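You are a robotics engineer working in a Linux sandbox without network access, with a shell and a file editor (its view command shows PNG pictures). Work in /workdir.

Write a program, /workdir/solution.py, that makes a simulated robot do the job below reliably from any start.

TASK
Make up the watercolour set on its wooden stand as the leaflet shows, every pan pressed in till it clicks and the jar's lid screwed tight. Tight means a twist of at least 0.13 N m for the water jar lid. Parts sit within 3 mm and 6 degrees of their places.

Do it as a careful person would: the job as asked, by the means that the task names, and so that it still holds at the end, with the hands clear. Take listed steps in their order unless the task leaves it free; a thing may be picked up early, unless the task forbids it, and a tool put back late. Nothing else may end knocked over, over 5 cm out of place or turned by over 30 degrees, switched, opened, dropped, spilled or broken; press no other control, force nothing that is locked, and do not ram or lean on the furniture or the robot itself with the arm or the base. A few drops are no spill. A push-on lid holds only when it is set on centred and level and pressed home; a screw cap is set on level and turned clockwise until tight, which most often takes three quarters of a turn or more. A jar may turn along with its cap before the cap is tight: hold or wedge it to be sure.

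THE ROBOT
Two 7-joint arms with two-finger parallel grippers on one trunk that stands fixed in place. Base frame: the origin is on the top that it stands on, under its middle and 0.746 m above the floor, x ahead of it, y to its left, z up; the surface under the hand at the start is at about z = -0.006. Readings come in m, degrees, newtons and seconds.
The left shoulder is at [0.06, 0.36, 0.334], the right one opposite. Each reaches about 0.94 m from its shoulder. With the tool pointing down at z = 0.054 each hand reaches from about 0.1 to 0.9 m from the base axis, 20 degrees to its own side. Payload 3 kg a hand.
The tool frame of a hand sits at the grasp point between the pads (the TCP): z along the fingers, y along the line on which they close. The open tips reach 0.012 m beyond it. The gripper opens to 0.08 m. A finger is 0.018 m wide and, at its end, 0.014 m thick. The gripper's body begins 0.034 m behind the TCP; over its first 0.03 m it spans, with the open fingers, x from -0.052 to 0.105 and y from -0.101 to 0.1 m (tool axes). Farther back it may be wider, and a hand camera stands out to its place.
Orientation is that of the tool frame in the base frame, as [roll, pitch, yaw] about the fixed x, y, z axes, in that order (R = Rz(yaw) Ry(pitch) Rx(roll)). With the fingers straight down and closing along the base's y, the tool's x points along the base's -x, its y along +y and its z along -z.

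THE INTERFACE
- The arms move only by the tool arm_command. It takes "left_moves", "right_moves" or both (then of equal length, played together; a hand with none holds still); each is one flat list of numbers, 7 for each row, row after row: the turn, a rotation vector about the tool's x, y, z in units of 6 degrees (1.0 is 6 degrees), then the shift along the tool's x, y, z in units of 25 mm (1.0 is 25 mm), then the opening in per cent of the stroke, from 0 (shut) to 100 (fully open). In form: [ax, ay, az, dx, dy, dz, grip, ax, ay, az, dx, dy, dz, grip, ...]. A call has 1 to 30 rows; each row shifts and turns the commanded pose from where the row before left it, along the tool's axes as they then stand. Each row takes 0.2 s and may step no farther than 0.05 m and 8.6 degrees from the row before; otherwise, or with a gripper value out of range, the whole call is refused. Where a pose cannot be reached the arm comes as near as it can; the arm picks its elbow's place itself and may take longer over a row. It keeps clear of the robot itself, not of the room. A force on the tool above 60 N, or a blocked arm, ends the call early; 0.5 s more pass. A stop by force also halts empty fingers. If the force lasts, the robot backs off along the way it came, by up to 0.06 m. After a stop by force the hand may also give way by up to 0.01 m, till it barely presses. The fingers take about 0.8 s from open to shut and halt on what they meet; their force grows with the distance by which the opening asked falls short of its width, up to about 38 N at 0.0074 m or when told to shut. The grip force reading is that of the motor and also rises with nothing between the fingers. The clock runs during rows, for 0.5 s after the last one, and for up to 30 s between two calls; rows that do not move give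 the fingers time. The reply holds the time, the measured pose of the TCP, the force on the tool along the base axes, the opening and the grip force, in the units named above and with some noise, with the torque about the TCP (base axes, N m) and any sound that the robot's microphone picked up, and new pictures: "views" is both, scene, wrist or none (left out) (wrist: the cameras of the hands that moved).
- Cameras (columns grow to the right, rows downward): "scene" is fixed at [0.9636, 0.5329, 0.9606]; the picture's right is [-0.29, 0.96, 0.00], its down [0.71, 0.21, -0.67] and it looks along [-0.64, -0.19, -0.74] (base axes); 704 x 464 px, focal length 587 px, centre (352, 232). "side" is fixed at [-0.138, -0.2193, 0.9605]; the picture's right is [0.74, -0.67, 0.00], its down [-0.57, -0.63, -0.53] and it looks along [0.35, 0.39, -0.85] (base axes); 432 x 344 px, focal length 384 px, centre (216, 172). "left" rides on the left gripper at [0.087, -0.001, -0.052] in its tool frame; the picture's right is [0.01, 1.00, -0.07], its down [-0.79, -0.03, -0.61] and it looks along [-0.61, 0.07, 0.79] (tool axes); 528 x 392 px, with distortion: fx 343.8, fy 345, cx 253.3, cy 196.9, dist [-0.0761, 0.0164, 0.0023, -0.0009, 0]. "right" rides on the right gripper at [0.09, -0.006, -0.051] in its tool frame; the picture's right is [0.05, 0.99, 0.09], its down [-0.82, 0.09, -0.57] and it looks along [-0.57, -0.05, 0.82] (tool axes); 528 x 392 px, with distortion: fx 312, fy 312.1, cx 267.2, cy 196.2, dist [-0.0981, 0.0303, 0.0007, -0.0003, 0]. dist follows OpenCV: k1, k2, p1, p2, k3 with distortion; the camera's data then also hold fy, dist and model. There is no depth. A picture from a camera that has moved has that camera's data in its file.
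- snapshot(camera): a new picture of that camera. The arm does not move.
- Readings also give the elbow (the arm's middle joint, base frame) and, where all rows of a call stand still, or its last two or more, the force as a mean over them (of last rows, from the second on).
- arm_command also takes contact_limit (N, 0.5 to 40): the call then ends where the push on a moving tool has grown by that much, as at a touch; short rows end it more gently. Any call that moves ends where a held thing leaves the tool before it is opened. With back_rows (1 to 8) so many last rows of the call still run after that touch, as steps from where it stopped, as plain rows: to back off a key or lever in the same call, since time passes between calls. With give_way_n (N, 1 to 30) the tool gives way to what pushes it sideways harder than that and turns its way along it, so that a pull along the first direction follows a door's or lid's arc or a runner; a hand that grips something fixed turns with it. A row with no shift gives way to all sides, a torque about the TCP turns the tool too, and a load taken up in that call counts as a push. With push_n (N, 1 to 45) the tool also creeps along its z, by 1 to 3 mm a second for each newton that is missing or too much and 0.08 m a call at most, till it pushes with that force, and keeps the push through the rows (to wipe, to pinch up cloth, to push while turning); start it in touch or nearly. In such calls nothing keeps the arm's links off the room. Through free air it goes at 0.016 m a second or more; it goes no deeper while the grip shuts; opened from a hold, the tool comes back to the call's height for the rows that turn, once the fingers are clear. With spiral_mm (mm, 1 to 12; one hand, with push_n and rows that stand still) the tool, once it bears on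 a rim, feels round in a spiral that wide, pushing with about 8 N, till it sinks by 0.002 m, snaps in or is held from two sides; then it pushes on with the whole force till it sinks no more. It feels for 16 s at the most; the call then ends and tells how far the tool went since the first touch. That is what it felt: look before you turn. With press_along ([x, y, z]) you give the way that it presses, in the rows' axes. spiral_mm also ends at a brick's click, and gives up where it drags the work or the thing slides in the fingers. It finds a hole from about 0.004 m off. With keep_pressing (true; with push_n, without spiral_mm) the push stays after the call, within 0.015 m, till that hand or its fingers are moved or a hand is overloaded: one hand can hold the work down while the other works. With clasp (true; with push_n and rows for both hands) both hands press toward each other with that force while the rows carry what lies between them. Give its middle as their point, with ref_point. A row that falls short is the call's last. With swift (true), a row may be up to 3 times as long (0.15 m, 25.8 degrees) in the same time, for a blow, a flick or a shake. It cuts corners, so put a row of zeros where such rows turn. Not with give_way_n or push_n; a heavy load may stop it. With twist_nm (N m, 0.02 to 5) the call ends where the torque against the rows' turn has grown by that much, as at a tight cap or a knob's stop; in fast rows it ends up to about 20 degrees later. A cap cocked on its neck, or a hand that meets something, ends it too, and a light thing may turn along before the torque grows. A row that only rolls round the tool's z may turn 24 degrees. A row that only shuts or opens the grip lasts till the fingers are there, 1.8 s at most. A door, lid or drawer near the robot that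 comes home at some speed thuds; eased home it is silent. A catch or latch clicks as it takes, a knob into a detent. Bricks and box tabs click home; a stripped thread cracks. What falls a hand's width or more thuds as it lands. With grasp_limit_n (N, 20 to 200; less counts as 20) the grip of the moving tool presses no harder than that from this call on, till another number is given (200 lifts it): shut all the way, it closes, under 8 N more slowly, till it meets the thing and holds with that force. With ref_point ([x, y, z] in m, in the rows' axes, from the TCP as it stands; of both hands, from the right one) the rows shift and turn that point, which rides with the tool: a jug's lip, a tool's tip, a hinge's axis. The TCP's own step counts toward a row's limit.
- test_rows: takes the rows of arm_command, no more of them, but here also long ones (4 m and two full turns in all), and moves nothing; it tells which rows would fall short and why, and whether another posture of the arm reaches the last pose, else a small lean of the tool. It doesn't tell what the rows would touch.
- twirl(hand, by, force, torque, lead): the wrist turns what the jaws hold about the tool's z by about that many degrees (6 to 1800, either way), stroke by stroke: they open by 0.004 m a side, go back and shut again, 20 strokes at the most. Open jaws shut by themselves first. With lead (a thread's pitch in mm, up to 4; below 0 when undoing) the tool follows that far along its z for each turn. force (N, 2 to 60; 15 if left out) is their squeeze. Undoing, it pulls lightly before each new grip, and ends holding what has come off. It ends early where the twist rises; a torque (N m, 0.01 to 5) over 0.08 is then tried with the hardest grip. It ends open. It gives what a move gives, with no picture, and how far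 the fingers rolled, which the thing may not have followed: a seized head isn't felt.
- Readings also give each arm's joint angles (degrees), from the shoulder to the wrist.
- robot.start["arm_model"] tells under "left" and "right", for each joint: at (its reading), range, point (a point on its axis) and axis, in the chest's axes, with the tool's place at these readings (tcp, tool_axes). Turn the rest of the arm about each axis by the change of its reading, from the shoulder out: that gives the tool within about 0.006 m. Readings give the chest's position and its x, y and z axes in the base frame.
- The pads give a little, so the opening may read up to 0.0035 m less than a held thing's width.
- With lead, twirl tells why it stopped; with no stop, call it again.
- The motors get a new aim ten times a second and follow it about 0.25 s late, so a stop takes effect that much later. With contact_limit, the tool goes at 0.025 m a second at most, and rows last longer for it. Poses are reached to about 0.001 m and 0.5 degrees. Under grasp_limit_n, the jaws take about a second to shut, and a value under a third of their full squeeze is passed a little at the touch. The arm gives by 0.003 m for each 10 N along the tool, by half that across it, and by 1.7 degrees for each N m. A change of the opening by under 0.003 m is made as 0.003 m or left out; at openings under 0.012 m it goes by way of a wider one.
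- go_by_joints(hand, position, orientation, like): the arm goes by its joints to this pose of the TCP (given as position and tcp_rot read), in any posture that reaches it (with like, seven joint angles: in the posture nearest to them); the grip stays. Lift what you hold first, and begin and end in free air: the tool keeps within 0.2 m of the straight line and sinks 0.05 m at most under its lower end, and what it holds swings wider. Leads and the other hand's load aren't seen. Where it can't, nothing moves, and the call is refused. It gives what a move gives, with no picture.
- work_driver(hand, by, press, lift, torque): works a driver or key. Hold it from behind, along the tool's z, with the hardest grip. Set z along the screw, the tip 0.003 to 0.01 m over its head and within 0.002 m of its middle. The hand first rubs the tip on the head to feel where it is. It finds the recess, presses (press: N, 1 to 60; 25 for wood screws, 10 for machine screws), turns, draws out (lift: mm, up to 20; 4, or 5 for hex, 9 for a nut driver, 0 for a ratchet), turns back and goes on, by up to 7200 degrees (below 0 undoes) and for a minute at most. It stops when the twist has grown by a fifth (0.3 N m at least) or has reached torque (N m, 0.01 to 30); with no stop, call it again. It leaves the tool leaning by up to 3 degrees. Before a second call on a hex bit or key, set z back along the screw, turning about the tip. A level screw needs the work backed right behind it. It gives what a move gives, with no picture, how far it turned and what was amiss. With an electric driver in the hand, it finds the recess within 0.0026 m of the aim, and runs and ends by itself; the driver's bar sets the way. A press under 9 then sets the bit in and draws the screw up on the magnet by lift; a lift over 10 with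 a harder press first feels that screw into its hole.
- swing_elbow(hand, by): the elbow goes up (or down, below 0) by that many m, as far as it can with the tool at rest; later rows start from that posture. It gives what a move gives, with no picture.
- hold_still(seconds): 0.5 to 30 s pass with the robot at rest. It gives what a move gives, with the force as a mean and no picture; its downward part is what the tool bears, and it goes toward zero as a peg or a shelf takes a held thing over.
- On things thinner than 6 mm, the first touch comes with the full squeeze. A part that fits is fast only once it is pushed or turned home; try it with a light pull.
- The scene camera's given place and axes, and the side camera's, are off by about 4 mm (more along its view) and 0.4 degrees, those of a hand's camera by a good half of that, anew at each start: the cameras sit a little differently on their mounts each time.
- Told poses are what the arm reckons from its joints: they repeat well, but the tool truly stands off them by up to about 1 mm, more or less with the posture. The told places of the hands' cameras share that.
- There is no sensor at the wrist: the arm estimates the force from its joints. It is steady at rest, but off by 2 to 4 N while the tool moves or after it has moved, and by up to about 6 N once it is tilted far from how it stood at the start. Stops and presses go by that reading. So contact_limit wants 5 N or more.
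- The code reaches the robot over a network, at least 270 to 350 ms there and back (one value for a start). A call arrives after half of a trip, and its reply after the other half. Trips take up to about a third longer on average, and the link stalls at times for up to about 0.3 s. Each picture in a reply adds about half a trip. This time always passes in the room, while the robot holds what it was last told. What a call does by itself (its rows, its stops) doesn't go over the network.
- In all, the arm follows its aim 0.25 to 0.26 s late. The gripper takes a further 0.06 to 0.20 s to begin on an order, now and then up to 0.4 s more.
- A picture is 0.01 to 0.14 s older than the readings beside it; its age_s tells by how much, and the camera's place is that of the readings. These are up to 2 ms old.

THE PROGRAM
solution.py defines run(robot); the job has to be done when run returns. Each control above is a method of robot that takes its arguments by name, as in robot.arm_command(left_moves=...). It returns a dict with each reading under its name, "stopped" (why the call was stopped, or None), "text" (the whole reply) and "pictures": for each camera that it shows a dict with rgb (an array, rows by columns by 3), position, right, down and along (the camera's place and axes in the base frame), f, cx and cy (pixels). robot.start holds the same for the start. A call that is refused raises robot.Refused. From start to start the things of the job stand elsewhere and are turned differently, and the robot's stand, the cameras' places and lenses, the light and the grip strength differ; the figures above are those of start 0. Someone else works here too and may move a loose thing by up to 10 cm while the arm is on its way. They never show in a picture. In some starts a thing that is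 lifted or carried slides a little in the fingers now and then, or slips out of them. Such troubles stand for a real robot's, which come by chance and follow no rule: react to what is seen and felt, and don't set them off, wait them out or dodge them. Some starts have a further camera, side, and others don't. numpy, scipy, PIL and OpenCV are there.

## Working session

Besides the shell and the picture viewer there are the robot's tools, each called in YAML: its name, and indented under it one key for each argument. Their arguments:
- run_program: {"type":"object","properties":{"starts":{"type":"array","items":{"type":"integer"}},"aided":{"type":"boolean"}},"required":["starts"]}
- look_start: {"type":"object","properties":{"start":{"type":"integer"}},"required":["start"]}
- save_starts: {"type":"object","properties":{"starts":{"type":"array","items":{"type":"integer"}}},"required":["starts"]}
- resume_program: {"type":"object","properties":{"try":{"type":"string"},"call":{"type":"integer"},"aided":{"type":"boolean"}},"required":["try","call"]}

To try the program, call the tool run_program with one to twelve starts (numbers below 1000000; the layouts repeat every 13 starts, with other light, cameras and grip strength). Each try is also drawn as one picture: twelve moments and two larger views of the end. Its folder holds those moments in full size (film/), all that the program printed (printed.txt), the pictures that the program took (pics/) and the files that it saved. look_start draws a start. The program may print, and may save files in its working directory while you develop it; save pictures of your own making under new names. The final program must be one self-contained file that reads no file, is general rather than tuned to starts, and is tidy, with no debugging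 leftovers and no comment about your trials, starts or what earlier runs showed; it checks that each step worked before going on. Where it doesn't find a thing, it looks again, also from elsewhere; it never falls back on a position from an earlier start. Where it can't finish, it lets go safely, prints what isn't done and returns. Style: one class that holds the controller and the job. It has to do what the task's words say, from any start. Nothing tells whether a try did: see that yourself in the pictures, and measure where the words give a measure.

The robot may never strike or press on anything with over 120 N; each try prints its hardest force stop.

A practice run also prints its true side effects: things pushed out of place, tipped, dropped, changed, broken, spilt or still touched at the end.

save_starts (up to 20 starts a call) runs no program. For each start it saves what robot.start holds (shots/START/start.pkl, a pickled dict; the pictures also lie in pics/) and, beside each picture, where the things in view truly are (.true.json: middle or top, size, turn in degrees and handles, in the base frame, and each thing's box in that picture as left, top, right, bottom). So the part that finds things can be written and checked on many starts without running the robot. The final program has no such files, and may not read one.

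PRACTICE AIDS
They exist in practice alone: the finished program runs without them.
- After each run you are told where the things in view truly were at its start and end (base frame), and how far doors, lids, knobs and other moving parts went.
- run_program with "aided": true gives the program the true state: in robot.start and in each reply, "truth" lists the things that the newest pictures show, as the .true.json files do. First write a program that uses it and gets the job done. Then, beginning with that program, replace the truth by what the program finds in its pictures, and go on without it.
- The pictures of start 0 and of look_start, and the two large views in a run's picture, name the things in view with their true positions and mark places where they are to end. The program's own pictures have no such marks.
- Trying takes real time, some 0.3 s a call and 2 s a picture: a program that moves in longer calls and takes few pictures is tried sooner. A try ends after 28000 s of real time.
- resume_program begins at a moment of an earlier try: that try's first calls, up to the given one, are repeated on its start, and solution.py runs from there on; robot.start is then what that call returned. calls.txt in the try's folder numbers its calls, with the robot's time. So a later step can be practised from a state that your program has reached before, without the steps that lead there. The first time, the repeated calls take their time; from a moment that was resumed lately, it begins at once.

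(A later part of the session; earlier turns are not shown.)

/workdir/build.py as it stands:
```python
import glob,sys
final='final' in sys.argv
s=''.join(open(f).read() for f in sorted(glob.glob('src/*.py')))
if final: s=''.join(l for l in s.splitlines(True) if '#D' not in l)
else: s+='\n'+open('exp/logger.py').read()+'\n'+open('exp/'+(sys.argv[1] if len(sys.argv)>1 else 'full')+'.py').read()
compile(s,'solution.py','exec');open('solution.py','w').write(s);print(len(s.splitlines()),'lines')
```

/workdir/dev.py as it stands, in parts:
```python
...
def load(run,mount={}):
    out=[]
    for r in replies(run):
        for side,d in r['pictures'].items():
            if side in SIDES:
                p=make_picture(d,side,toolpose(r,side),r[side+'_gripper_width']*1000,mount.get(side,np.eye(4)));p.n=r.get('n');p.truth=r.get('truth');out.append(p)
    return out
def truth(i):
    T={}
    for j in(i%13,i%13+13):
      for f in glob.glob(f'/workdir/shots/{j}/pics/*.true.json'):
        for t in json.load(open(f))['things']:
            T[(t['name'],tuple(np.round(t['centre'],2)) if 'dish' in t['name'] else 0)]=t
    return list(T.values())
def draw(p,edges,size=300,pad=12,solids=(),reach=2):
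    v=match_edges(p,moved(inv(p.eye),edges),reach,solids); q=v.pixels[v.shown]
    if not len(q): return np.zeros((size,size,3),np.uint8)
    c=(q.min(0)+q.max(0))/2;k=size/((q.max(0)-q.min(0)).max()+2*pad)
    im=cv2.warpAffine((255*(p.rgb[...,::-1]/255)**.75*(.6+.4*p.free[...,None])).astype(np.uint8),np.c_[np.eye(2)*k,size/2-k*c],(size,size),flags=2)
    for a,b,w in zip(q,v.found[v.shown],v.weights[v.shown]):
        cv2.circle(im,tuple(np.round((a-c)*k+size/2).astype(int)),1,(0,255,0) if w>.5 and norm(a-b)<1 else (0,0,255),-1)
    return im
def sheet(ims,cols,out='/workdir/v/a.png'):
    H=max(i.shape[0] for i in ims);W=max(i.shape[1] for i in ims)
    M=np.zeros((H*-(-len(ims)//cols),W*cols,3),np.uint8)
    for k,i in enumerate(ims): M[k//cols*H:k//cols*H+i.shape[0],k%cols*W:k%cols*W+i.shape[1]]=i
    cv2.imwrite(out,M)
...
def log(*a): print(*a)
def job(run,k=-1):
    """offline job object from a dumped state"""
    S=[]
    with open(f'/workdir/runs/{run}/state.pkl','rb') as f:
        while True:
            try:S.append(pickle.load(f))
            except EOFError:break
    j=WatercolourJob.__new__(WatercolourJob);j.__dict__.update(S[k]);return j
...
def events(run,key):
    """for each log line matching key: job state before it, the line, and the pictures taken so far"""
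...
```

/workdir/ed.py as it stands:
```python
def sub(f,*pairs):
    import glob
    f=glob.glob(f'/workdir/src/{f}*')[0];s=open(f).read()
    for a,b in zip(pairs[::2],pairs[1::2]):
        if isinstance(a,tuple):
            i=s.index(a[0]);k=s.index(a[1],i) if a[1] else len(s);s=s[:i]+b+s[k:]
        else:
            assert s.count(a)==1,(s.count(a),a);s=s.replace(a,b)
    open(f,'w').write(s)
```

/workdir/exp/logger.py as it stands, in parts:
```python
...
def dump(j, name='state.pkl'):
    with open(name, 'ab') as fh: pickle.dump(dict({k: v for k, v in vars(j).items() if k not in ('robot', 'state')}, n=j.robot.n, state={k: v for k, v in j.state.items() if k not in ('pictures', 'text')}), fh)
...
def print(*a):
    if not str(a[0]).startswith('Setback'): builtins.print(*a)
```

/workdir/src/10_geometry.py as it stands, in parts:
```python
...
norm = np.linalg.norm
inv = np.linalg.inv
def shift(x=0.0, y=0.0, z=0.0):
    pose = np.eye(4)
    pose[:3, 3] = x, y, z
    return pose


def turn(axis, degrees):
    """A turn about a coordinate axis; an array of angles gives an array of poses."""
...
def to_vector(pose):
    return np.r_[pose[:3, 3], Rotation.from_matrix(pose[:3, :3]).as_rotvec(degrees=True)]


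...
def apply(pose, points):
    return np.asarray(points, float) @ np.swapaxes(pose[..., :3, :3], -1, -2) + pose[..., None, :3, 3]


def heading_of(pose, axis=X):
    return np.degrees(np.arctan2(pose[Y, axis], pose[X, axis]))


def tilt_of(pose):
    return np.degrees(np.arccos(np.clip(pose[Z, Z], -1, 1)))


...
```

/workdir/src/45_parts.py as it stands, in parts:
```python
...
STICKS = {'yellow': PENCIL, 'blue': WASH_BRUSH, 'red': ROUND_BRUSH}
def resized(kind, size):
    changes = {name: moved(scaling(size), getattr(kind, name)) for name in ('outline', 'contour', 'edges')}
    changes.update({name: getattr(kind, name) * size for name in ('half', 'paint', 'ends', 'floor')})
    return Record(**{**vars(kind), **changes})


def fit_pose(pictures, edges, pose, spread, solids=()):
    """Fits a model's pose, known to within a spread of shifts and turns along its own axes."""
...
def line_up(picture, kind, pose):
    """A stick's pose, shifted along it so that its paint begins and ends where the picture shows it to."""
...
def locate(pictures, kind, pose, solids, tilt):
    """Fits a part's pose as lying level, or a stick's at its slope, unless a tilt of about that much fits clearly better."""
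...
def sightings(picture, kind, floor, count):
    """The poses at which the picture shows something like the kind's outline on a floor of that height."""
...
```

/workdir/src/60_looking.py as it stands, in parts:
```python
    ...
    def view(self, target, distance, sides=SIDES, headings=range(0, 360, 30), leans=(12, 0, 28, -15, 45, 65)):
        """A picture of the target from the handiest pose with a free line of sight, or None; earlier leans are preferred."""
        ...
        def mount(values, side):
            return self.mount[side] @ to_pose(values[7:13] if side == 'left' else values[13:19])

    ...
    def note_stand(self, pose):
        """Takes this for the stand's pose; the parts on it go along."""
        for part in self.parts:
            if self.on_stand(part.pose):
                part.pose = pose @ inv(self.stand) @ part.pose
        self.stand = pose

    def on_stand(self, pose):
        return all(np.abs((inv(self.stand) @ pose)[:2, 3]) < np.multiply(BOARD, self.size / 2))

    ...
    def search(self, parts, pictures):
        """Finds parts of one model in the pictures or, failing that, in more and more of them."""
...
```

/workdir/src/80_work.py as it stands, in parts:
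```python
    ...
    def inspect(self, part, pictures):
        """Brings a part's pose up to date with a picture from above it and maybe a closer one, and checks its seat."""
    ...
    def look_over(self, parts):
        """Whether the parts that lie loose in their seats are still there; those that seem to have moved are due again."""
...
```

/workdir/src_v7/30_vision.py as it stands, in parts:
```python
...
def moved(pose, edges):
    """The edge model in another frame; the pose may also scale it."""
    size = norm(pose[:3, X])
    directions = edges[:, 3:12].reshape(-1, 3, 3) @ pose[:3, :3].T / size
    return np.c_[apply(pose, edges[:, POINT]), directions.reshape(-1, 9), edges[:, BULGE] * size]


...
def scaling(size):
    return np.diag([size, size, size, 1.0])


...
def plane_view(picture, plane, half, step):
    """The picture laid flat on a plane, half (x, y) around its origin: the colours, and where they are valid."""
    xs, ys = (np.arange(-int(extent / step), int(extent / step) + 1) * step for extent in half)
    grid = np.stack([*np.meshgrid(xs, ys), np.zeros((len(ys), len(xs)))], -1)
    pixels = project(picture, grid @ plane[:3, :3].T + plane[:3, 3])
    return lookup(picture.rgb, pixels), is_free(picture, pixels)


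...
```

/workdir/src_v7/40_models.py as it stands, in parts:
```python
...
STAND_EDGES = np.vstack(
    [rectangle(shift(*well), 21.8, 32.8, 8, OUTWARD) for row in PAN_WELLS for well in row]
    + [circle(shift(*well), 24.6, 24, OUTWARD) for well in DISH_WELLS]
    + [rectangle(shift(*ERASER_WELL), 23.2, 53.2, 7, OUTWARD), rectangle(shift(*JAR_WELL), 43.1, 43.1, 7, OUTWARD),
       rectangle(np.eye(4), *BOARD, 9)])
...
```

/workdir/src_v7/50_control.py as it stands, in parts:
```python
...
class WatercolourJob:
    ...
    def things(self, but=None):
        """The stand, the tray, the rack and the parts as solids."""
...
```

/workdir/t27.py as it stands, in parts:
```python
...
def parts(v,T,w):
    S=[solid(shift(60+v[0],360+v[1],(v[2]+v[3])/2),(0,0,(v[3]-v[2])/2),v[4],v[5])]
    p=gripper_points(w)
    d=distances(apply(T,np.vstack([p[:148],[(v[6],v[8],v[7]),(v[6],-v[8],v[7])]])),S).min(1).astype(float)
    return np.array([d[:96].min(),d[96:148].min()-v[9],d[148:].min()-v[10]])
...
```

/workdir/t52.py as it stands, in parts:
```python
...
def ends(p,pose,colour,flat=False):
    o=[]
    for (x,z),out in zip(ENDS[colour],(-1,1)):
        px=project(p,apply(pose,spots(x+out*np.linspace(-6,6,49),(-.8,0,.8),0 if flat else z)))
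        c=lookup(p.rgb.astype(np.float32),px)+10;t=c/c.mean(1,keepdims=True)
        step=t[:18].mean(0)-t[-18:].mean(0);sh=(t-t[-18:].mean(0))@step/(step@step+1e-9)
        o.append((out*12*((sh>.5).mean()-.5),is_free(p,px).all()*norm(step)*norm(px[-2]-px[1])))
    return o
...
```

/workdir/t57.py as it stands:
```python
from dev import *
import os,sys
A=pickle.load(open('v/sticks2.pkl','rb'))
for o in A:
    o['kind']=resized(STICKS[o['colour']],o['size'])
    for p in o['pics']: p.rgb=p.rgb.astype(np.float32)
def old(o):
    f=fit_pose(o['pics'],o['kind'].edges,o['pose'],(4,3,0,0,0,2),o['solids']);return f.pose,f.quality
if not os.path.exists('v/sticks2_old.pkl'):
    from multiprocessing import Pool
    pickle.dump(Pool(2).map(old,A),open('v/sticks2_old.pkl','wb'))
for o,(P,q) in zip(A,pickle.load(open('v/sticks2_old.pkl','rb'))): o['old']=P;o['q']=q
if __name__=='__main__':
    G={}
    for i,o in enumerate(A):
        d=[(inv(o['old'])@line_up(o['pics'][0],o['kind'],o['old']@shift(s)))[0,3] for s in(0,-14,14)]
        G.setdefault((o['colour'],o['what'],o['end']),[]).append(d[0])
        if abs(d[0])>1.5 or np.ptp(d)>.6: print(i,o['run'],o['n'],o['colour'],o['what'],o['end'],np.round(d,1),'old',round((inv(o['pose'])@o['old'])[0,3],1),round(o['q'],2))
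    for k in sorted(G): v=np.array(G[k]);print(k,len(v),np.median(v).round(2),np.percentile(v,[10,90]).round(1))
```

```bash
cd /workdir && cat > t61.py <<'E'
from t57 import *
last={};G={}
for i,o in enumerate(A):
    if o['what']=='rack': continue
    x=[(inv(o['pose'])@line_up(p,o['kind'],o['old']))[0,3] for p in o['pics']]
    if '216' in o['run']: print(i,o['run'],o['n'],o['colour'],o['what'],o['end'],o['pics'][0].side,np.round(x,1),'old',round((inv(o['pose'])@o['old'])[0,3],1),'z',o['pose'][2,3].round(1))
    key=o['run'],o['colour']
    if o['what']=='stand': last[key]=x[0],o['end']
    elif key in last: G.setdefault(last[key][1],[]).append(last.pop(key)[0]-x[0])
for k in G: print(k,np.sort(G[k]).round(1))
E
OMP_NUM_THREADS=1 python t61.py; grep -E '^(calib|felt)' runs/03[67]_start216/log.txt | cut -c1-220
```

```text
104 036_start216 483 yellow stand butt left [-0.8  1. ] old -0.3 z 20.1
106 036_start216 503 blue stand butt left [0.1 1.4] old 0.9 z 20.1
108 036_start216 525 red stand butt left [0.2 2.7] old 3.4 z 19.5
109 036_start216 739 yellow over tip left [-3.1] old -3.3 z 20.5
110 036_start216 739 blue over tip left [-2.2] old -2.2 z 20.5
111 036_start216 739 red over tip left [-1.2] old -1.5 z 20.5
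113 037_start216 684 yellow stand butt left [-0.1  2.2] old 0.2 z 20.2
114 037_start216 686 yellow stand butt left [-0.7  2. ] old -0.2 z 20.2
115 037_start216 702 yellow stand butt left [-11.8  -8.5] old -0.3 z 19.8
117 037_start216 722 blue stand butt left [-0.2  2.1] old 0.3 z 20.0
118 037_start216 724 blue stand butt left [-0.9  1.6] old -0.6 z 20.1
120 037_start216 755 red stand butt left [0.7 3.7] old 1.0 z 19.4
121 037_start216 759 red over tip left [-0.7] old -0.9 z 20.5
122 037_start216 763 yellow stand butt right [-13.8 -13.5] old -1.0 z 20.9
123 037_start216 768 blue stand butt right [-2.6  5.4] old -2.6 z 20.8
124 037_start216 768 blue stand butt right [-2.6 -2.6] old -2.3 z 20.8
125 037_start216 784 blue stand butt right [-0.7 -1. ] old -0.7 z 20.9
126 037_start216 788 blue over butt right [-0.4] old -0.4 z 20.4
127 037_start216 788 red over butt right [-0.4] old -0.9 z 20.4
128 037_start216 790 yellow stand butt right [-13.6 -13.3] old -1.1 z 21.0
butt [-1.5 -1.3 -0.6 -0.6 -0.4 -0.4 -0.3 -0.2 -0.1 -0.1 -0.   0.1  0.2  0.8  1.4  1.4  2.3  2.4]
tip [-1.6 -1.5 -1.4 -0.9 -0.6 -0.5 -0.5 -0.4 -0.4 -0.4 -0.4 -0.4 -0.3 -0.3 -0.3 -0.3 -0.3 -0.3 -0.3 -0.2 -0.2 -0.2 -0.2 -0.2 -0.2 -0.2 -0.1 -0.1 -0.1 -0.1 -0.1 -0.  -0.   0.   0.   0.   0.   0.1  0.1
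  0.1  0.1  0.2  0.2  0.2  0.2  0.2  0.2  0.2  0.3  0.3  0.3  0.3  0.3  0.3  0.3  0.3  0.3  0.4  0.5  0.5  0.5  0.7  0.7  0.7  1. ]
runs/036_start216/log.txt:calib 1. [253.62 215.45   7.09] -134.8 0.9762 0.94 [ 1.03  2.18  0.97  0.25 -0.27  0.2 ] [-1.77 -0.98  3.63 -0.52 -0.09  0.03] [0.98 1.   1.02] [1.   1.01 0.98]
runs/036_start216/log.txt:calib 0.99 [252.87 216.43   7.03] -134.57 0.9752 0.17 [ 1.03  2.18  0.97  0.25 -0.27  0.2 ] [-1.02  0.14  2.09 -0.39 -0.05 -0.24] [0.98 1.   1.02] [0.98 1.01 1.  ]
runs/036_start216/log.txt:felt 7.62 7.03
runs/036_start216/log.txt:calib 0.99 [253.   216.52   7.62] -134.48 0.9752 0.13 [ 1.03  2.18  0.97  0.25 -0.27  0.2 ] [-1.15  0.49  1.6  -0.38 -0.01 -0.32] [0.98 1.   1.02] [0.98 1.01 1.  ]
runs/036_start216/log.txt:calib 1. [252.95 216.21   9.12] -134.88 0.973 0.27 [ 0.81  1.18  1.08  0.35 -0.24  0.2 ] [-1.15  0.49  1.6  -0.38 -0.01 -0.32] [0.98 1.   1.02] [0.98 1.01 1.  ]
runs/036_start216/log.txt:felt 7.8 9.12
runs/036_start216/log.txt:calib 1. [252.92 216.22   7.8 ] -134.88 0.9729 0.26 [ 0.88  1.07  2.4   0.35 -0.23  0.2 ] [-1.15  0.49  1.6  -0.38 -0.01 -0.32] [0.98 1.   1.02] [0.98 1.01 1.  ]
runs/037_start216/log.txt:calib 1. [253.54 215.59   7.04] -134.79 0.9765 0.87 [ 1.18  2.05  0.91  0.26 -0.27  0.2 ] [-1.92 -0.83  3.37 -0.49 -0.07  0.03] [0.98 1.   1.02] [1.   1.01 0.98]
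runs/037_start216/log.txt:calib 0.99 [252.93 216.51   7.32] -134.58 0.9755 0.19 [ 1.18  2.05  0.91  0.26 -0.27  0.2 ] [-1.08  0.32  1.69 -0.38 -0.05 -0.23] [0.98 1.   1.02] [0.98 1.01 1.  ]
runs/037_start216/log.txt:felt 7.94 7.32
runs/037_start216/log.txt:calib 0.99 [253.06 216.59   7.93] -134.51 0.9754 0.19 [ 1.18  2.05  0.91  0.26 -0.27  0.2 ] [-1.19  0.67  1.17 -0.37 -0.03 -0.3 ] [0.98 1.   1.02] [0.98 1.01 1.  ]
runs/037_start216/log.txt:calib 1. [253.02 216.25   8.96] -134.87 0.9744 0.15 [ 0.71  1.3   0.91  0.34 -0.22  0.21] [-1.19  0.67  1.17 -0.37 -0.03 -0.3 ] [0.98 1.   1.02] [0.98 1.01 1.  ]
runs/037_start216/log.txt:felt 7.86 8.96
runs/037_start216/log.txt:calib 1. [252.99 216.24   7.86] -134.89 0.9743 0.14 [ 0.75  1.21  2.02  0.35 -0.22  0.22] [-1.19  0.67  1.17 -0.37 -0.03 -0.3 ] [0.98 1.   1.02] [0.98 1.01 1.  ]
```

```bash
cd /workdir && cat > t62.py <<'E'
from dev import *
r='037_start216';j=job(r);P={p.n:p for p in load(r,j.mount)}
T=shift(274.76,191.06,7.7)@turn(Z,-135.3)
print([t['size'] for t in truth(8) if 'stand' in t['name']],j.size)
part=j.parts[-1];E=moved(scaling(j.size),STAND_EDGES);sol=j.things()[1:]
ims=[]
for ns in((753,),(755,),(755,753),(757,),(759,),(763,),(765,),(763,765),(786,),(788,)):
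    ps=[P[n] for n in ns]
    f=fit_pose(ps,E,T,(3,3,0,0,0,1),sol);g=fit_pose(ps,E,T,(3,3,3,0,0,1),sol);h=fit_pose(ps,E,g.pose,(3,3,3,1,1,1),sol)
    x=(inv(T@part.seat)@line_up(ps[0],part.kind,T@part.seat))[0,3]
    print(ns,ps[0].side,'eye',(inv(T)@ps[0].eye)[:3,3].round(),'fixed z',f.values[[0,1,5]],round(f.quality,2),f.count,'free',g.values[[0,1,2]],round(g.quality,2),'tilt',to_vector(inv(T)@h.pose)[:5],round(h.quality,2),'stick',round(x,1))
    if ns in((753,),(755,)): ims.append(draw(ps[0],moved(f.pose,E),700,solids=sol))
sheet(ims,2)
E
OMP_NUM_THREADS=1 python t62.py
```

```text
[[0.301, 0.194, 0.03]] 0.9743180532341187Traceback (most recent call last):
  File "/workdir/t62.py", line 10, in <module>
    x=(inv(T@part.seat)@line_up(ps[0],part.kind,T@part.seat))[0,3]
                        ~~~~~~~^^^^^^^^^^^^^^^^^^^^^^^^^^^^^
  File "<string>", line 687, in line_up
AttributeError: 'types.SimpleNamespace' object has no attribute 'ends'
```

```bash
cd /workdir && sed -i 's/^part=j.parts\[-1\];/part=j.parts[-1];part.kind=resized(ROUND_BRUSH,j.size);/' t62.py && OMP_NUM_THREADS=1 python t62.py
```

```text
[[0.301, 0.194, 0.03]] 0.9743180532341187
(753,) left eye [-158.   30.   72.] fixed z [-3.67 -1.23  0.68] 0.79 35 free [-0.52 -1.8  -1.19] 0.76 tilt [-1.05 -0.78 -0.58 -0.11  0.32] 0.65 stick 6.0
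(755,) left eye [-174.   30.  150.] fixed z [-4.94 -0.67  0.01] 0.86 150 free [-3.16 -1.07 -1.05] 0.78 tilt [-1.76 -0.92 -0.63  0.23  0.77] 0.95 stick -3.8
(755, 753) left eye [-174.   30.  150.] fixed z [-4.69 -0.59  0.14] 0.74 205 free [-3.36 -1.03 -0.72] 0.74 tilt [-1.4  -1.09 -0.53  0.37  0.77] 0.84 stick -3.8
(757,) left eye [ 81. -19. 226.] fixed z [ 0.15  0.69 -0.27] 0.91 110 free [0.14 0.66 0.46] 0.88 tilt [ 0.03  0.39  0.33  0.42 -0.12] 0.93 stick -1.0
(759,) left eye [-41. -15. 216.] fixed z [ 0.63 -0.1  -0.14] 0.93 98 free [ 0.77 -0.29  0.46] 0.9 tilt [ 0.8  -0.36  0.33  0.21  0.08] 0.93 stick 0.2
(763,) right eye [-141.   62.  170.] fixed z [ 1.8  -0.9   0.06] 0.96 131 free [ 0.97 -0.49  0.85] 1.0 tilt [ 0.96 -0.47  0.85 -0.03  0.07] 1.0 stick 0.2
(765,) right eye [-141.   68.   92.] fixed z [2.53 0.09 0.23] 0.6 64 free [ 0.3  -0.29  1.16] 0.97 tilt [ 0.32 -0.27  1.13 -0.03 -0.07] 1.0 stick -1.8
(763, 765) right eye [-141.   62.  170.] fixed z [ 1.99 -0.98  0.27] 0.74 176 free [ 0.84 -0.38  1.  ] 1.0 tilt [ 0.85 -0.42  1.04  0.07  0.07] 0.99 stick 0.2
(786,) right eye [ 29. -35. 218.] fixed z [ 0.04 -0.26  0.08] 0.96 98 free [-0.12 -0.49  0.53] 0.96 tilt [-0.17 -0.22  0.13 -0.12 -0.38] 0.96 stick -0.3
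(788,) right eye [-130.   69.  218.] fixed z [ 0.89 -0.33  0.33] 0.97 201 free [ 0.75 -0.25  0.43] 0.97 tilt [ 0.8  -0.25  0.54  0.05  0.1 ] 0.97 stick 0.2
```

```bash
cd /workdir && cat > t63.py <<'E'
"""for each finally placed stick: take pics, put pics, leave pics, over pic"""
from dev import *
import dev,os
dev.log=lambda *a:0
def collect(r):
    out=[];cur={}
    for j,l,pics in events(r,r'(gripped|INSERT|SEAT|OVER) .*(pencil|brush)'):
        part=[p for p in j.parts if p.name in l][0];c=cur.setdefault(part.name,{})
        if 'gripped' in l: c.clear();c.update(take=pics[-2:],run=r,colour=part.colour,size=j.size,seat=part.seat,stand=j.stand.copy(),solids=j.things(part)[1:],regrip=j.on_stand(part.pose),hold=np.array(re.findall(r'\[(.*?)\]',l)[-1].split(),float))
        elif 'INSERT' in l: c.update(put=pics[-2:],miss=np.array(re.findall(r'\[(.*?)\]',l)[0].split(),float))
        elif 'SEAT' in l and 'put' in c and 'leave' not in c: c.update(leave=pics[-2:][::-1])
        elif 'OVER' in l and 'leave' in c: out.append(dict(c,over=[pics[-1]],stand2=j.stand.copy(),solids2=j.things()[1:]));c.clear()
    for o in out:
        for k in('take','put','leave','over'):
            for p in o[k]: p.rgb=p.rgb.astype(np.uint8)
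    return out
from multiprocessing import Pool
R=[os.path.basename(d) for d in sorted(glob.glob('runs/03[3-7]_*'))+sorted(glob.glob('runs/02[0-9]_*')) if os.path.exists(d+'/state.pkl') and 'OVER yellow pencil' in open(d+'/log.txt').read()]
with Pool(2) as P: A=sum(P.map(collect,R,1),[])
pickle.dump(A,open('v/sticks3.pkl','wb'));print(len(R),len(A))
E
cat > t64.py <<'E'
from dev import *
import copy
A=pickle.load(open('v/sticks3.pkl','rb'))
def track(ps,st,size,sol,hs,tilt):
    ps=[copy.copy(p) for p in ps]
    for p in ps:p.rgb=p.rgb.astype(np.float32)
    E=moved(scaling(size),STAND_EDGES)
    f=fit_pose(ps,E,st,(3,3,hs,tilt,tilt,1),sol)
    e=inv(f.pose)@ps[0].eye;mid=e[:3,3]-e[:3,Z]*e[Z,3]/e[Z,Z]
    lev=shift(*apply(f.pose,[mid])[0])@turn(Z,heading_of(f.pose))@shift(*-mid)
    for p in ps:p.eye=lev@inv(f.pose)@p.eye
    return lev,ps,f.quality,tilt_of(f.pose)
V=[(.4,0),(.4,.4),(.8,.4)]
def one(o):
    k=resized(STICKS[o['colour']],o['size']);r=[]
    for hs,t in V:
        x=[]
        for key,st,sol in(('over','stand2','solids2'),('leave','stand','solids')):
            S,ps,q,tl=track(o[key],o[st],o['size'],o[sol],hs,t)
            x+=[(inv(S@o['seat'])@line_up(p,k,S@o['seat']))[0,3] for p in ps]
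        S=track(o['put'],o['stand'],o['size'],o['solids'],hs,t)[0]@o['seat']
        if not r:S0=S
        r.append(x+[(inv(S0)@S)[0,3],q,tl,S0[:3,0]@o['miss']])
    return r
from multiprocessing import Pool
R=np.array(Pool(2).map(one,A));pickle.dump(R,open('v/r64.pkl','wb'))
ok=np.abs(R[:,1,0])<6;over=R[ok,1,0]
st=lambda v:f'mean {v.mean():.2f} sd {v.std():.2f} ext {np.sort(v)[[0,1,-2,-1]]}'
print('over',st(over),'miss',st(R[ok,0,6]))
for i,v in enumerate(V):
    r=R[ok,i];print(v,'q',r[:,4].mean().round(3),'tilt',np.percentile(r[:,5],[50,90,100]),'\n  wide-over',st(r[:,1]-r[:,0]),'\n  close-over',st((r[:,2]-r[:,0]).clip(-6,6)),'\n  predicted result',st(over+r[:,3]))
E
OMP_NUM_THREADS=1 python t63.py && OMP_NUM_THREADS=1 timeout 500 python t64.py
```

```text
28 85
over mean 0.30 sd 0.91 ext [-3.   -2.25  2.5   2.5 ] miss mean -0.09 sd 0.38 ext [-0.82 -0.8   0.73  0.93]
(0.4, 0) q 0.907 tilt [0. 0. 0.] 
  wide-over mean -0.07 sd 0.77 ext [-4.   -1.75  2.25  2.25] 
  close-over mean -0.10 sd 1.36 ext [-6.  -4.5  4.   4. ] 
  predicted result mean 0.30 sd 0.91 ext [-3.   -2.25  2.5   2.5 ]
(0.4, 0.4) q 0.919 tilt [0.22 0.35 0.86] 
  wide-over mean -0.04 sd 0.65 ext [-1.75 -1.75  1.    2.25] 
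  close-over mean 0.01 sd 1.08 ext [-6.   -2.25  2.25  4.25] 
  predicted result mean 0.38 sd 0.78 ext [-1.58 -1.14  2.52  2.76]
(0.8, 0.4) q 0.919 tilt [0.22 0.36 0.84] 
  wide-over mean -0.00 sd 0.62 ext [-2.   -1.75  1.    2.  ] 
  close-over mean 0.04 sd 1.05 ext [-6.   -2.25  2.5   4.25] 
  predicted result mean 0.41 sd 0.79 ext [-1.58 -1.09  2.54  3.2 ]
```

```bash
cd /workdir && cat > t65.py <<'E'
from dev import *
A=pickle.load(open('v/sticks3.pkl','rb'));R=pickle.load(open('v/r64.pkl','rb'))
for i,(o,r) in enumerate(zip(A,R)):
    if abs(r[1,0])>1.5 or abs(r[1,1]-r[1,0])>1.1 or abs(r[0,1]-r[0,0])>1.1:
        print(i,o['run'],o['colour'],'eye',(inv(o['stand']@o['seat'])@o['leave'][0].eye)[:3,3].round(),(inv(o['stand']@o['seat'])@o['over'][0].eye)[:3,3].round(),'old',r[0,:3],'new',r[1,:6],'miss',r[0,6].round(1))
E
OMP_NUM_THREADS=1 python t65.py
```

```text
4 034_start197 blue eye [ 96.   1. 158.] [-80.  10. 210.] old [1.75 0.5  1.  ] new [ 1.5   0.75  1.5  -0.23  0.91  0.19] miss 0.4
6 035_start138 yellow eye [-120.    5.  145.] [  14. -101.  213.] old [ 0.5  -1.   -1.25] new [ 0.5  -1.   -1.25 -0.04  0.95  0.2 ] miss -0.4
20 036_start199 red eye [-54.   8. 172.] [ -8. -43. 203.] old [2.25 2.   2.5 ] new [2.25 1.75 2.25 0.04 0.89 0.26] miss 0.5
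33 036_start216 yellow eye [-117.    3.  137.] [ 18. -93. 202.] old [-3.   -0.75  1.  ] new [-3.   -4.    1.25  2.93  0.98  0.84] miss 0.1
34 036_start216 blue eye [-111.    2.  136.] [ 23. -68. 203.] old [-2.    0.25  1.5 ] new [-2.25 -1.5  -0.5   1.65  0.98  0.65] miss -0.8
35 036_start216 red eye [-111.   18.  134.] [ 22. -44. 203.] old [-1.25  0.    2.75] new [-1.25 -2.5  -0.75  0.89  0.92  0.86] miss 0.2
36 037_start216 yellow eye [-112.    0.  139.] [ 21. -94. 203.] old [-12.75 -11.75  -8.5 ] new [-12.75 -13.75 -11.5    0.88   0.92   0.8 ] miss 0.3
37 037_start216 blue eye [-112.    2.  137.] [ 22. -68. 203.] old [-2.   -0.25  2.  ] new [-2.   -2.5  -1.    2.52  0.86  0.78] miss 0.0
61 020_start157 yellow eye [ 87.   4. 159.] [ 40. -69. 208.] old [3.   2.5  2.25] new [ 0.5   2.75  2.75 -0.21  0.95  0.36] miss 0.9
62 020_start157 blue eye [ 87.   3. 161.] [ 39. -43. 208.] old [13.25  0.5   0.25] new [16.25  1.    0.75 -0.37  0.94  0.2 ] miss 0.3
63 020_start157 red eye [ 54.   5. 178.] [ 39. -17. 208.] old [4.5 0.5 0. ] new [ 2.5   0.75  0.25 -0.03  0.79  0.15] miss 0.3
66 020_start158 red eye [ 93.  -4. 158.] [-79.  37. 203.] old [ 0.25  0.   -0.25] new [ 0.   -1.5  -2.   -0.06  0.78  0.58] miss -0.8
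70 020_start161 yellow eye [ 85. -51. 147.] [ 64. -59. 204.] old [ 0.25 -1.    0.  ] new [ 0.25 -0.75  0.5  -0.37  0.93  0.3 ] miss -0.5
76 020_start165 yellow eye [ 90.   2. 162.] [-75. -26. 205.] old [2.25 2.5  1.25] new [ 2.    2.75  2.   -0.18  0.92  0.24] miss 0.0
79 020_start166 yellow eye [ 87.  -3. 161.] [  11. -101.  212.] old [2.   0.25 1.75] new [2.   0.25 1.75 0.01 0.96 0.12] miss 0.4
82 020_start167 yellow eye [ 84.  -2. 155.] [ 30. -90. 202.] old [2.75 2.   2.  ] new [2.5  2.   2.   0.02 0.98 0.23] miss -0.1
```

```bash
cd /workdir && cat > t66.py <<'E'
from dev import *
import dev,os,copy
dev.log=lambda *a:0
def track(ps,st,size,sol,hs,tilt):
    f=fit_pose(ps,moved(scaling(size),STAND_EDGES),st,(3,3,hs,tilt,tilt,1),sol)
    e=inv(f.pose)@ps[0].eye;mid=e[:3,3]-e[:3,Z]*e[Z,3]/e[Z,Z]
    return shift(*apply(f.pose,[mid])[0])@turn(Z,heading_of(f.pose))@shift(*-mid)
def collect(r):
    out=[];c=None
    for j,l,pics in events(r,r'INSERT .*(pan|dish|jar|lid|eraser)'):
        a=np.array(eval(re.search(r'\(.*?\)',l).group(0)),float);m=np.array(re.findall(r'\[(.*?)\]',l)[0].split(),float)
        part=min((p for p in j.parts if p.name in l),key=lambda p:norm((j.stand@p.seat-pics[-1].tool)[:2,3]))
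        if norm((j.stand@part.seat-pics[-1].tool)[:2,3])>14 or c==pics[-1].n: continue
        if m[2]<(3.2 if 'pan' in l else 2.2):
            c=pics[-1].n;sol=j.things(part)[1:];S=[]
            for t in(0,.4):
                s=track(pics[-2:-1],j.stand,j.size,sol,.4,t);S.append(track(pics[-2:],s,j.size,sol,.4,t)@part.seat)
            H=turn(Z,heading_of(pics[-1].tool,Y)-90)[:2,:2].T
            out.append((r,part.kind.name,a,H@m[:2],H@(S[1]-S[0])[:2,3]))
    return out
from multiprocessing import Pool
R=[os.path.basename(d) for d in sorted(glob.glob('runs/03[5-7]_*'))]
with Pool(2) as P: A=sum(P.map(collect,R,1),[])
pickle.dump(A,open('v/r66.pkl','wb'))
a,m,d=(np.array([o[k] for o in A]) for k in(2,3,4));w=a.any(1)
print(len(A),w.sum(),'change on first-go',d[~w].std(0),np.abs(d[~w]).max(0),'corr with settled offset',[np.corrcoef(m[~w,i],d[~w,i])[0,1].round(2) for i in(0,1)])
print('toward the wiggle that worked',np.sort((d[w]*a[w]).sum(1)/norm(a[w],axis=1)).round(1))
E
OMP_NUM_THREADS=1 timeout 570 python t66.py
```

```text
297 19 change on first-go [0.1  0.08] [0.67 0.47] corr with settled offset [np.float64(0.09), np.float64(0.07)]
toward the wiggle that worked [-0.5 -0.1 -0.1 -0.1 -0.  -0.  -0.   0.   0.   0.   0.   0.   0.   0.   0.   0.   0.   0.1  0.1]
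```

```bash
cd /workdir && cat > e1.py <<'E'
from ed import sub
sub('60', '''        """Brings the stand's pose up to date with pictures; the first has the wider view."""
        edges, spread, solids = moved(scaling(self.size), STAND_EDGES), (3, 3, height_spread, 0, 0, 1), self.things()[1:]
''', '''        """Brings the stand's pose up to date with pictures, the first with the wider view, and levels them by it."""
        for picture in pictures:
            picture.eye = picture.told @ self.mount[picture.side]
        edges, spread, solids = moved(scaling(self.size), STAND_EDGES), (3, 3, height_spread, 0.4, 0.4, 1), self.things()[1:]
''', """        self.note_stand(fit.pose)
""", """        eye = inv(fit.pose) @ pictures[0].eye
        pivot = shift(*eye[:3, 3] - eye[:3, Z] * eye[Z, 3] / eye[Z, Z])
        self.note_stand(shift(*(fit.pose @ pivot)[:3, 3]) @ turn(Z, heading_of(fit.pose)) @ inv(pivot))
        for picture in pictures:
            picture.eye = self.stand @ inv(fit.pose) @ picture.eye
""")
E
PYTHONPATH=. python e1.py && cat > t67.py <<'E'
from dev import *
A=pickle.load(open('v/sticks3.pkl','rb'));ims=[]
for i in(20,4,6,66):
  o=A[i];k=resized(STICKS[o['colour']],o['size'])
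  for key,st in(('leave','stand'),('over','stand2')):
    p=o[key][0];p.rgb=p.rgb.astype(np.float32);f=fit_pose([p],k.edges,o[st]@o['seat'],(4,3,0,0,0,2));pl=locate([p],k,o[st]@o['seat'],(),0).pose
    print(i,key,(inv(f.pose)@pl)[0,3].round(2))
    im,ok=plane_view(p,pl@shift(z=4.2),(120,14),0.35);im=(im*(.5+.5*ok[...,None]))[::-1,:,::-1].astype(np.uint8).copy()
    for u in k.ends[:,0]:
        x=int(round(u/.35+im.shape[1]//2));im[:22,x]=(255,255,0);im[-22:,x]=(255,255,0)
    ims.append(im)
sheet(ims,2)
E
OMP_NUM_THREADS=1 python t67.py; grep -E 'OVER red|SEAT red r' runs/036_start199/log.txt
```

```text
20 leave 1.21
20 over 0.74
4 leave -0.04
4 over 0.44
6 leave -3.29
6 over -0.12
66 leave -0.0
66 over 5.87
  SEAT red round brush False [ 2.14  0.09  0.   -0.   -0.   -0.24]
  SEAT red round brush True [ 0.72 -0.01 -0.   -0.   -0.   -0.5 ]
  OVER red round brush True 0.93 [ 0.48 -0.14  0.    0.    0.    0.18]
```

View /workdir/v/a.png

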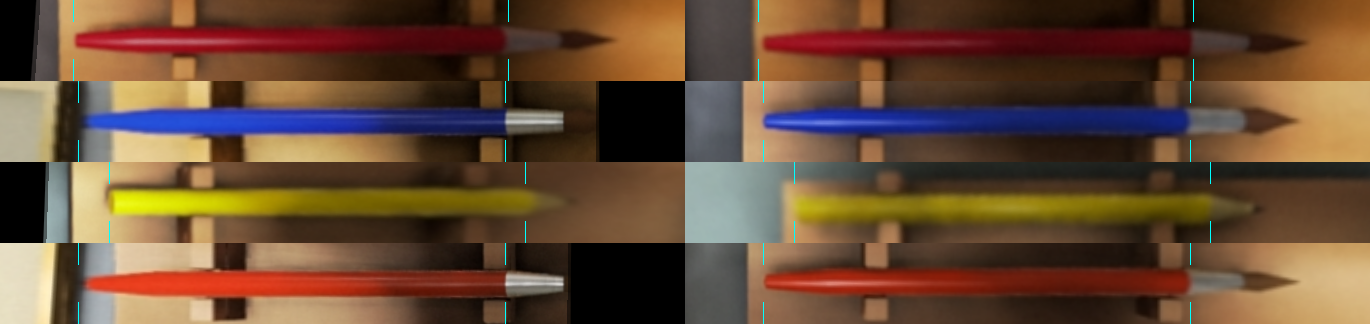

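```bash
cd /workdir && python build.py full && cat > t68.py <<'E'
from dev import *
r='037_start216';j=job(r);P={p.n:p for p in load(r,j.mount)}
for p in j.parts:
    if p.kind.long: p.kind=resized(STICKS[p.colour],j.size)
it=iter([P[786],P[788]]);j.view=lambda *a:next(it)
print(j.look_over(j.parts))
pen=[p for p in j.parts if 'pencil' in p.name][0]
j.inspect(pen,[P[790]]);j.inspect(pen,[P[790],P[792]])
print([to_vector(inv(j.stand@pen.seat)@q).round(1) for q in sightings(P[788],pen.kind,j.stand[2,3]+8,3)])
E
OMP_NUM_THREADS=1 python t68.py
```

```text
1880 lines
  stand 0.9624082 98 [-1.01  0.13 -0.63 -0.26 -0.19 -0.12]
  OVER pale pink eraser True 1.0 [ 0.17 -0.43  0.    0.    0.   -0.01] [-0.2   0.37]
  OVER white dish True 0.8809495 [-0.26  0.11  0.    0.    0.    0.  ] [-0.08 -0.44]
  OVER white dish True 0.9478353 [-0.46 -0.76  0.    0.    0.    0.  ] [-0.67  0.73]
  OVER black lid True 0.972973 [-0.16 -0.2   0.    0.    0.   -0.  ] [ 0.24 -0.06]
  stand 0.92349726 183 [ 0.94 -0.08 -0.45  0.11  0.1   0.18]
  OVER yellow pencil False 0.98595184 [-0.12  0.05  0.    0.    0.    0.03] [-13.29   0.74]
  OVER blue wash brush True 0.93203884 [-0.04  0.    0.    0.    0.    0.  ] [-0.65  0.17]
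  OVER red round brush True 0.97029704 [-0.15 -0.    0.    0.    0.    0.  ] [-0.68 -0.74]
False
  stand 0.9879477 171 [ 0.16 -0.03  0.31 -0.06  0.09 -0.09]
  track yellow pencil q 0.8917966 0.919714 shown 0.7727272727272727 col 2.3587440406671174 [-0.15  0.    0.    0.    0.   -0.01] [382.23 184.08  20.87]
  stand 0.9635786 276 [-0.09  0.02  0.11 -0.09  0.05  0.03]
  track yellow pencil q 0.9265554 0.97541845 shown 0.7613636363636364 col 2.3649783119719805 [-0. -0.  0.  0.  0. -0.] [382.07 183.98  20.9 ]
  SEAT yellow pencil False [-13.36   0.68  -0.    -0.    -0.     0.08]
[array([  5.8, -24.7,   0.2,   0. ,   0. ,  -0.2]), array([-14.5,   0.5,   0.2,   0. ,   0. ,   0.3]), array([  4.2, -50.5,   0.2,   0. ,   0. ,  -0.4])]
```

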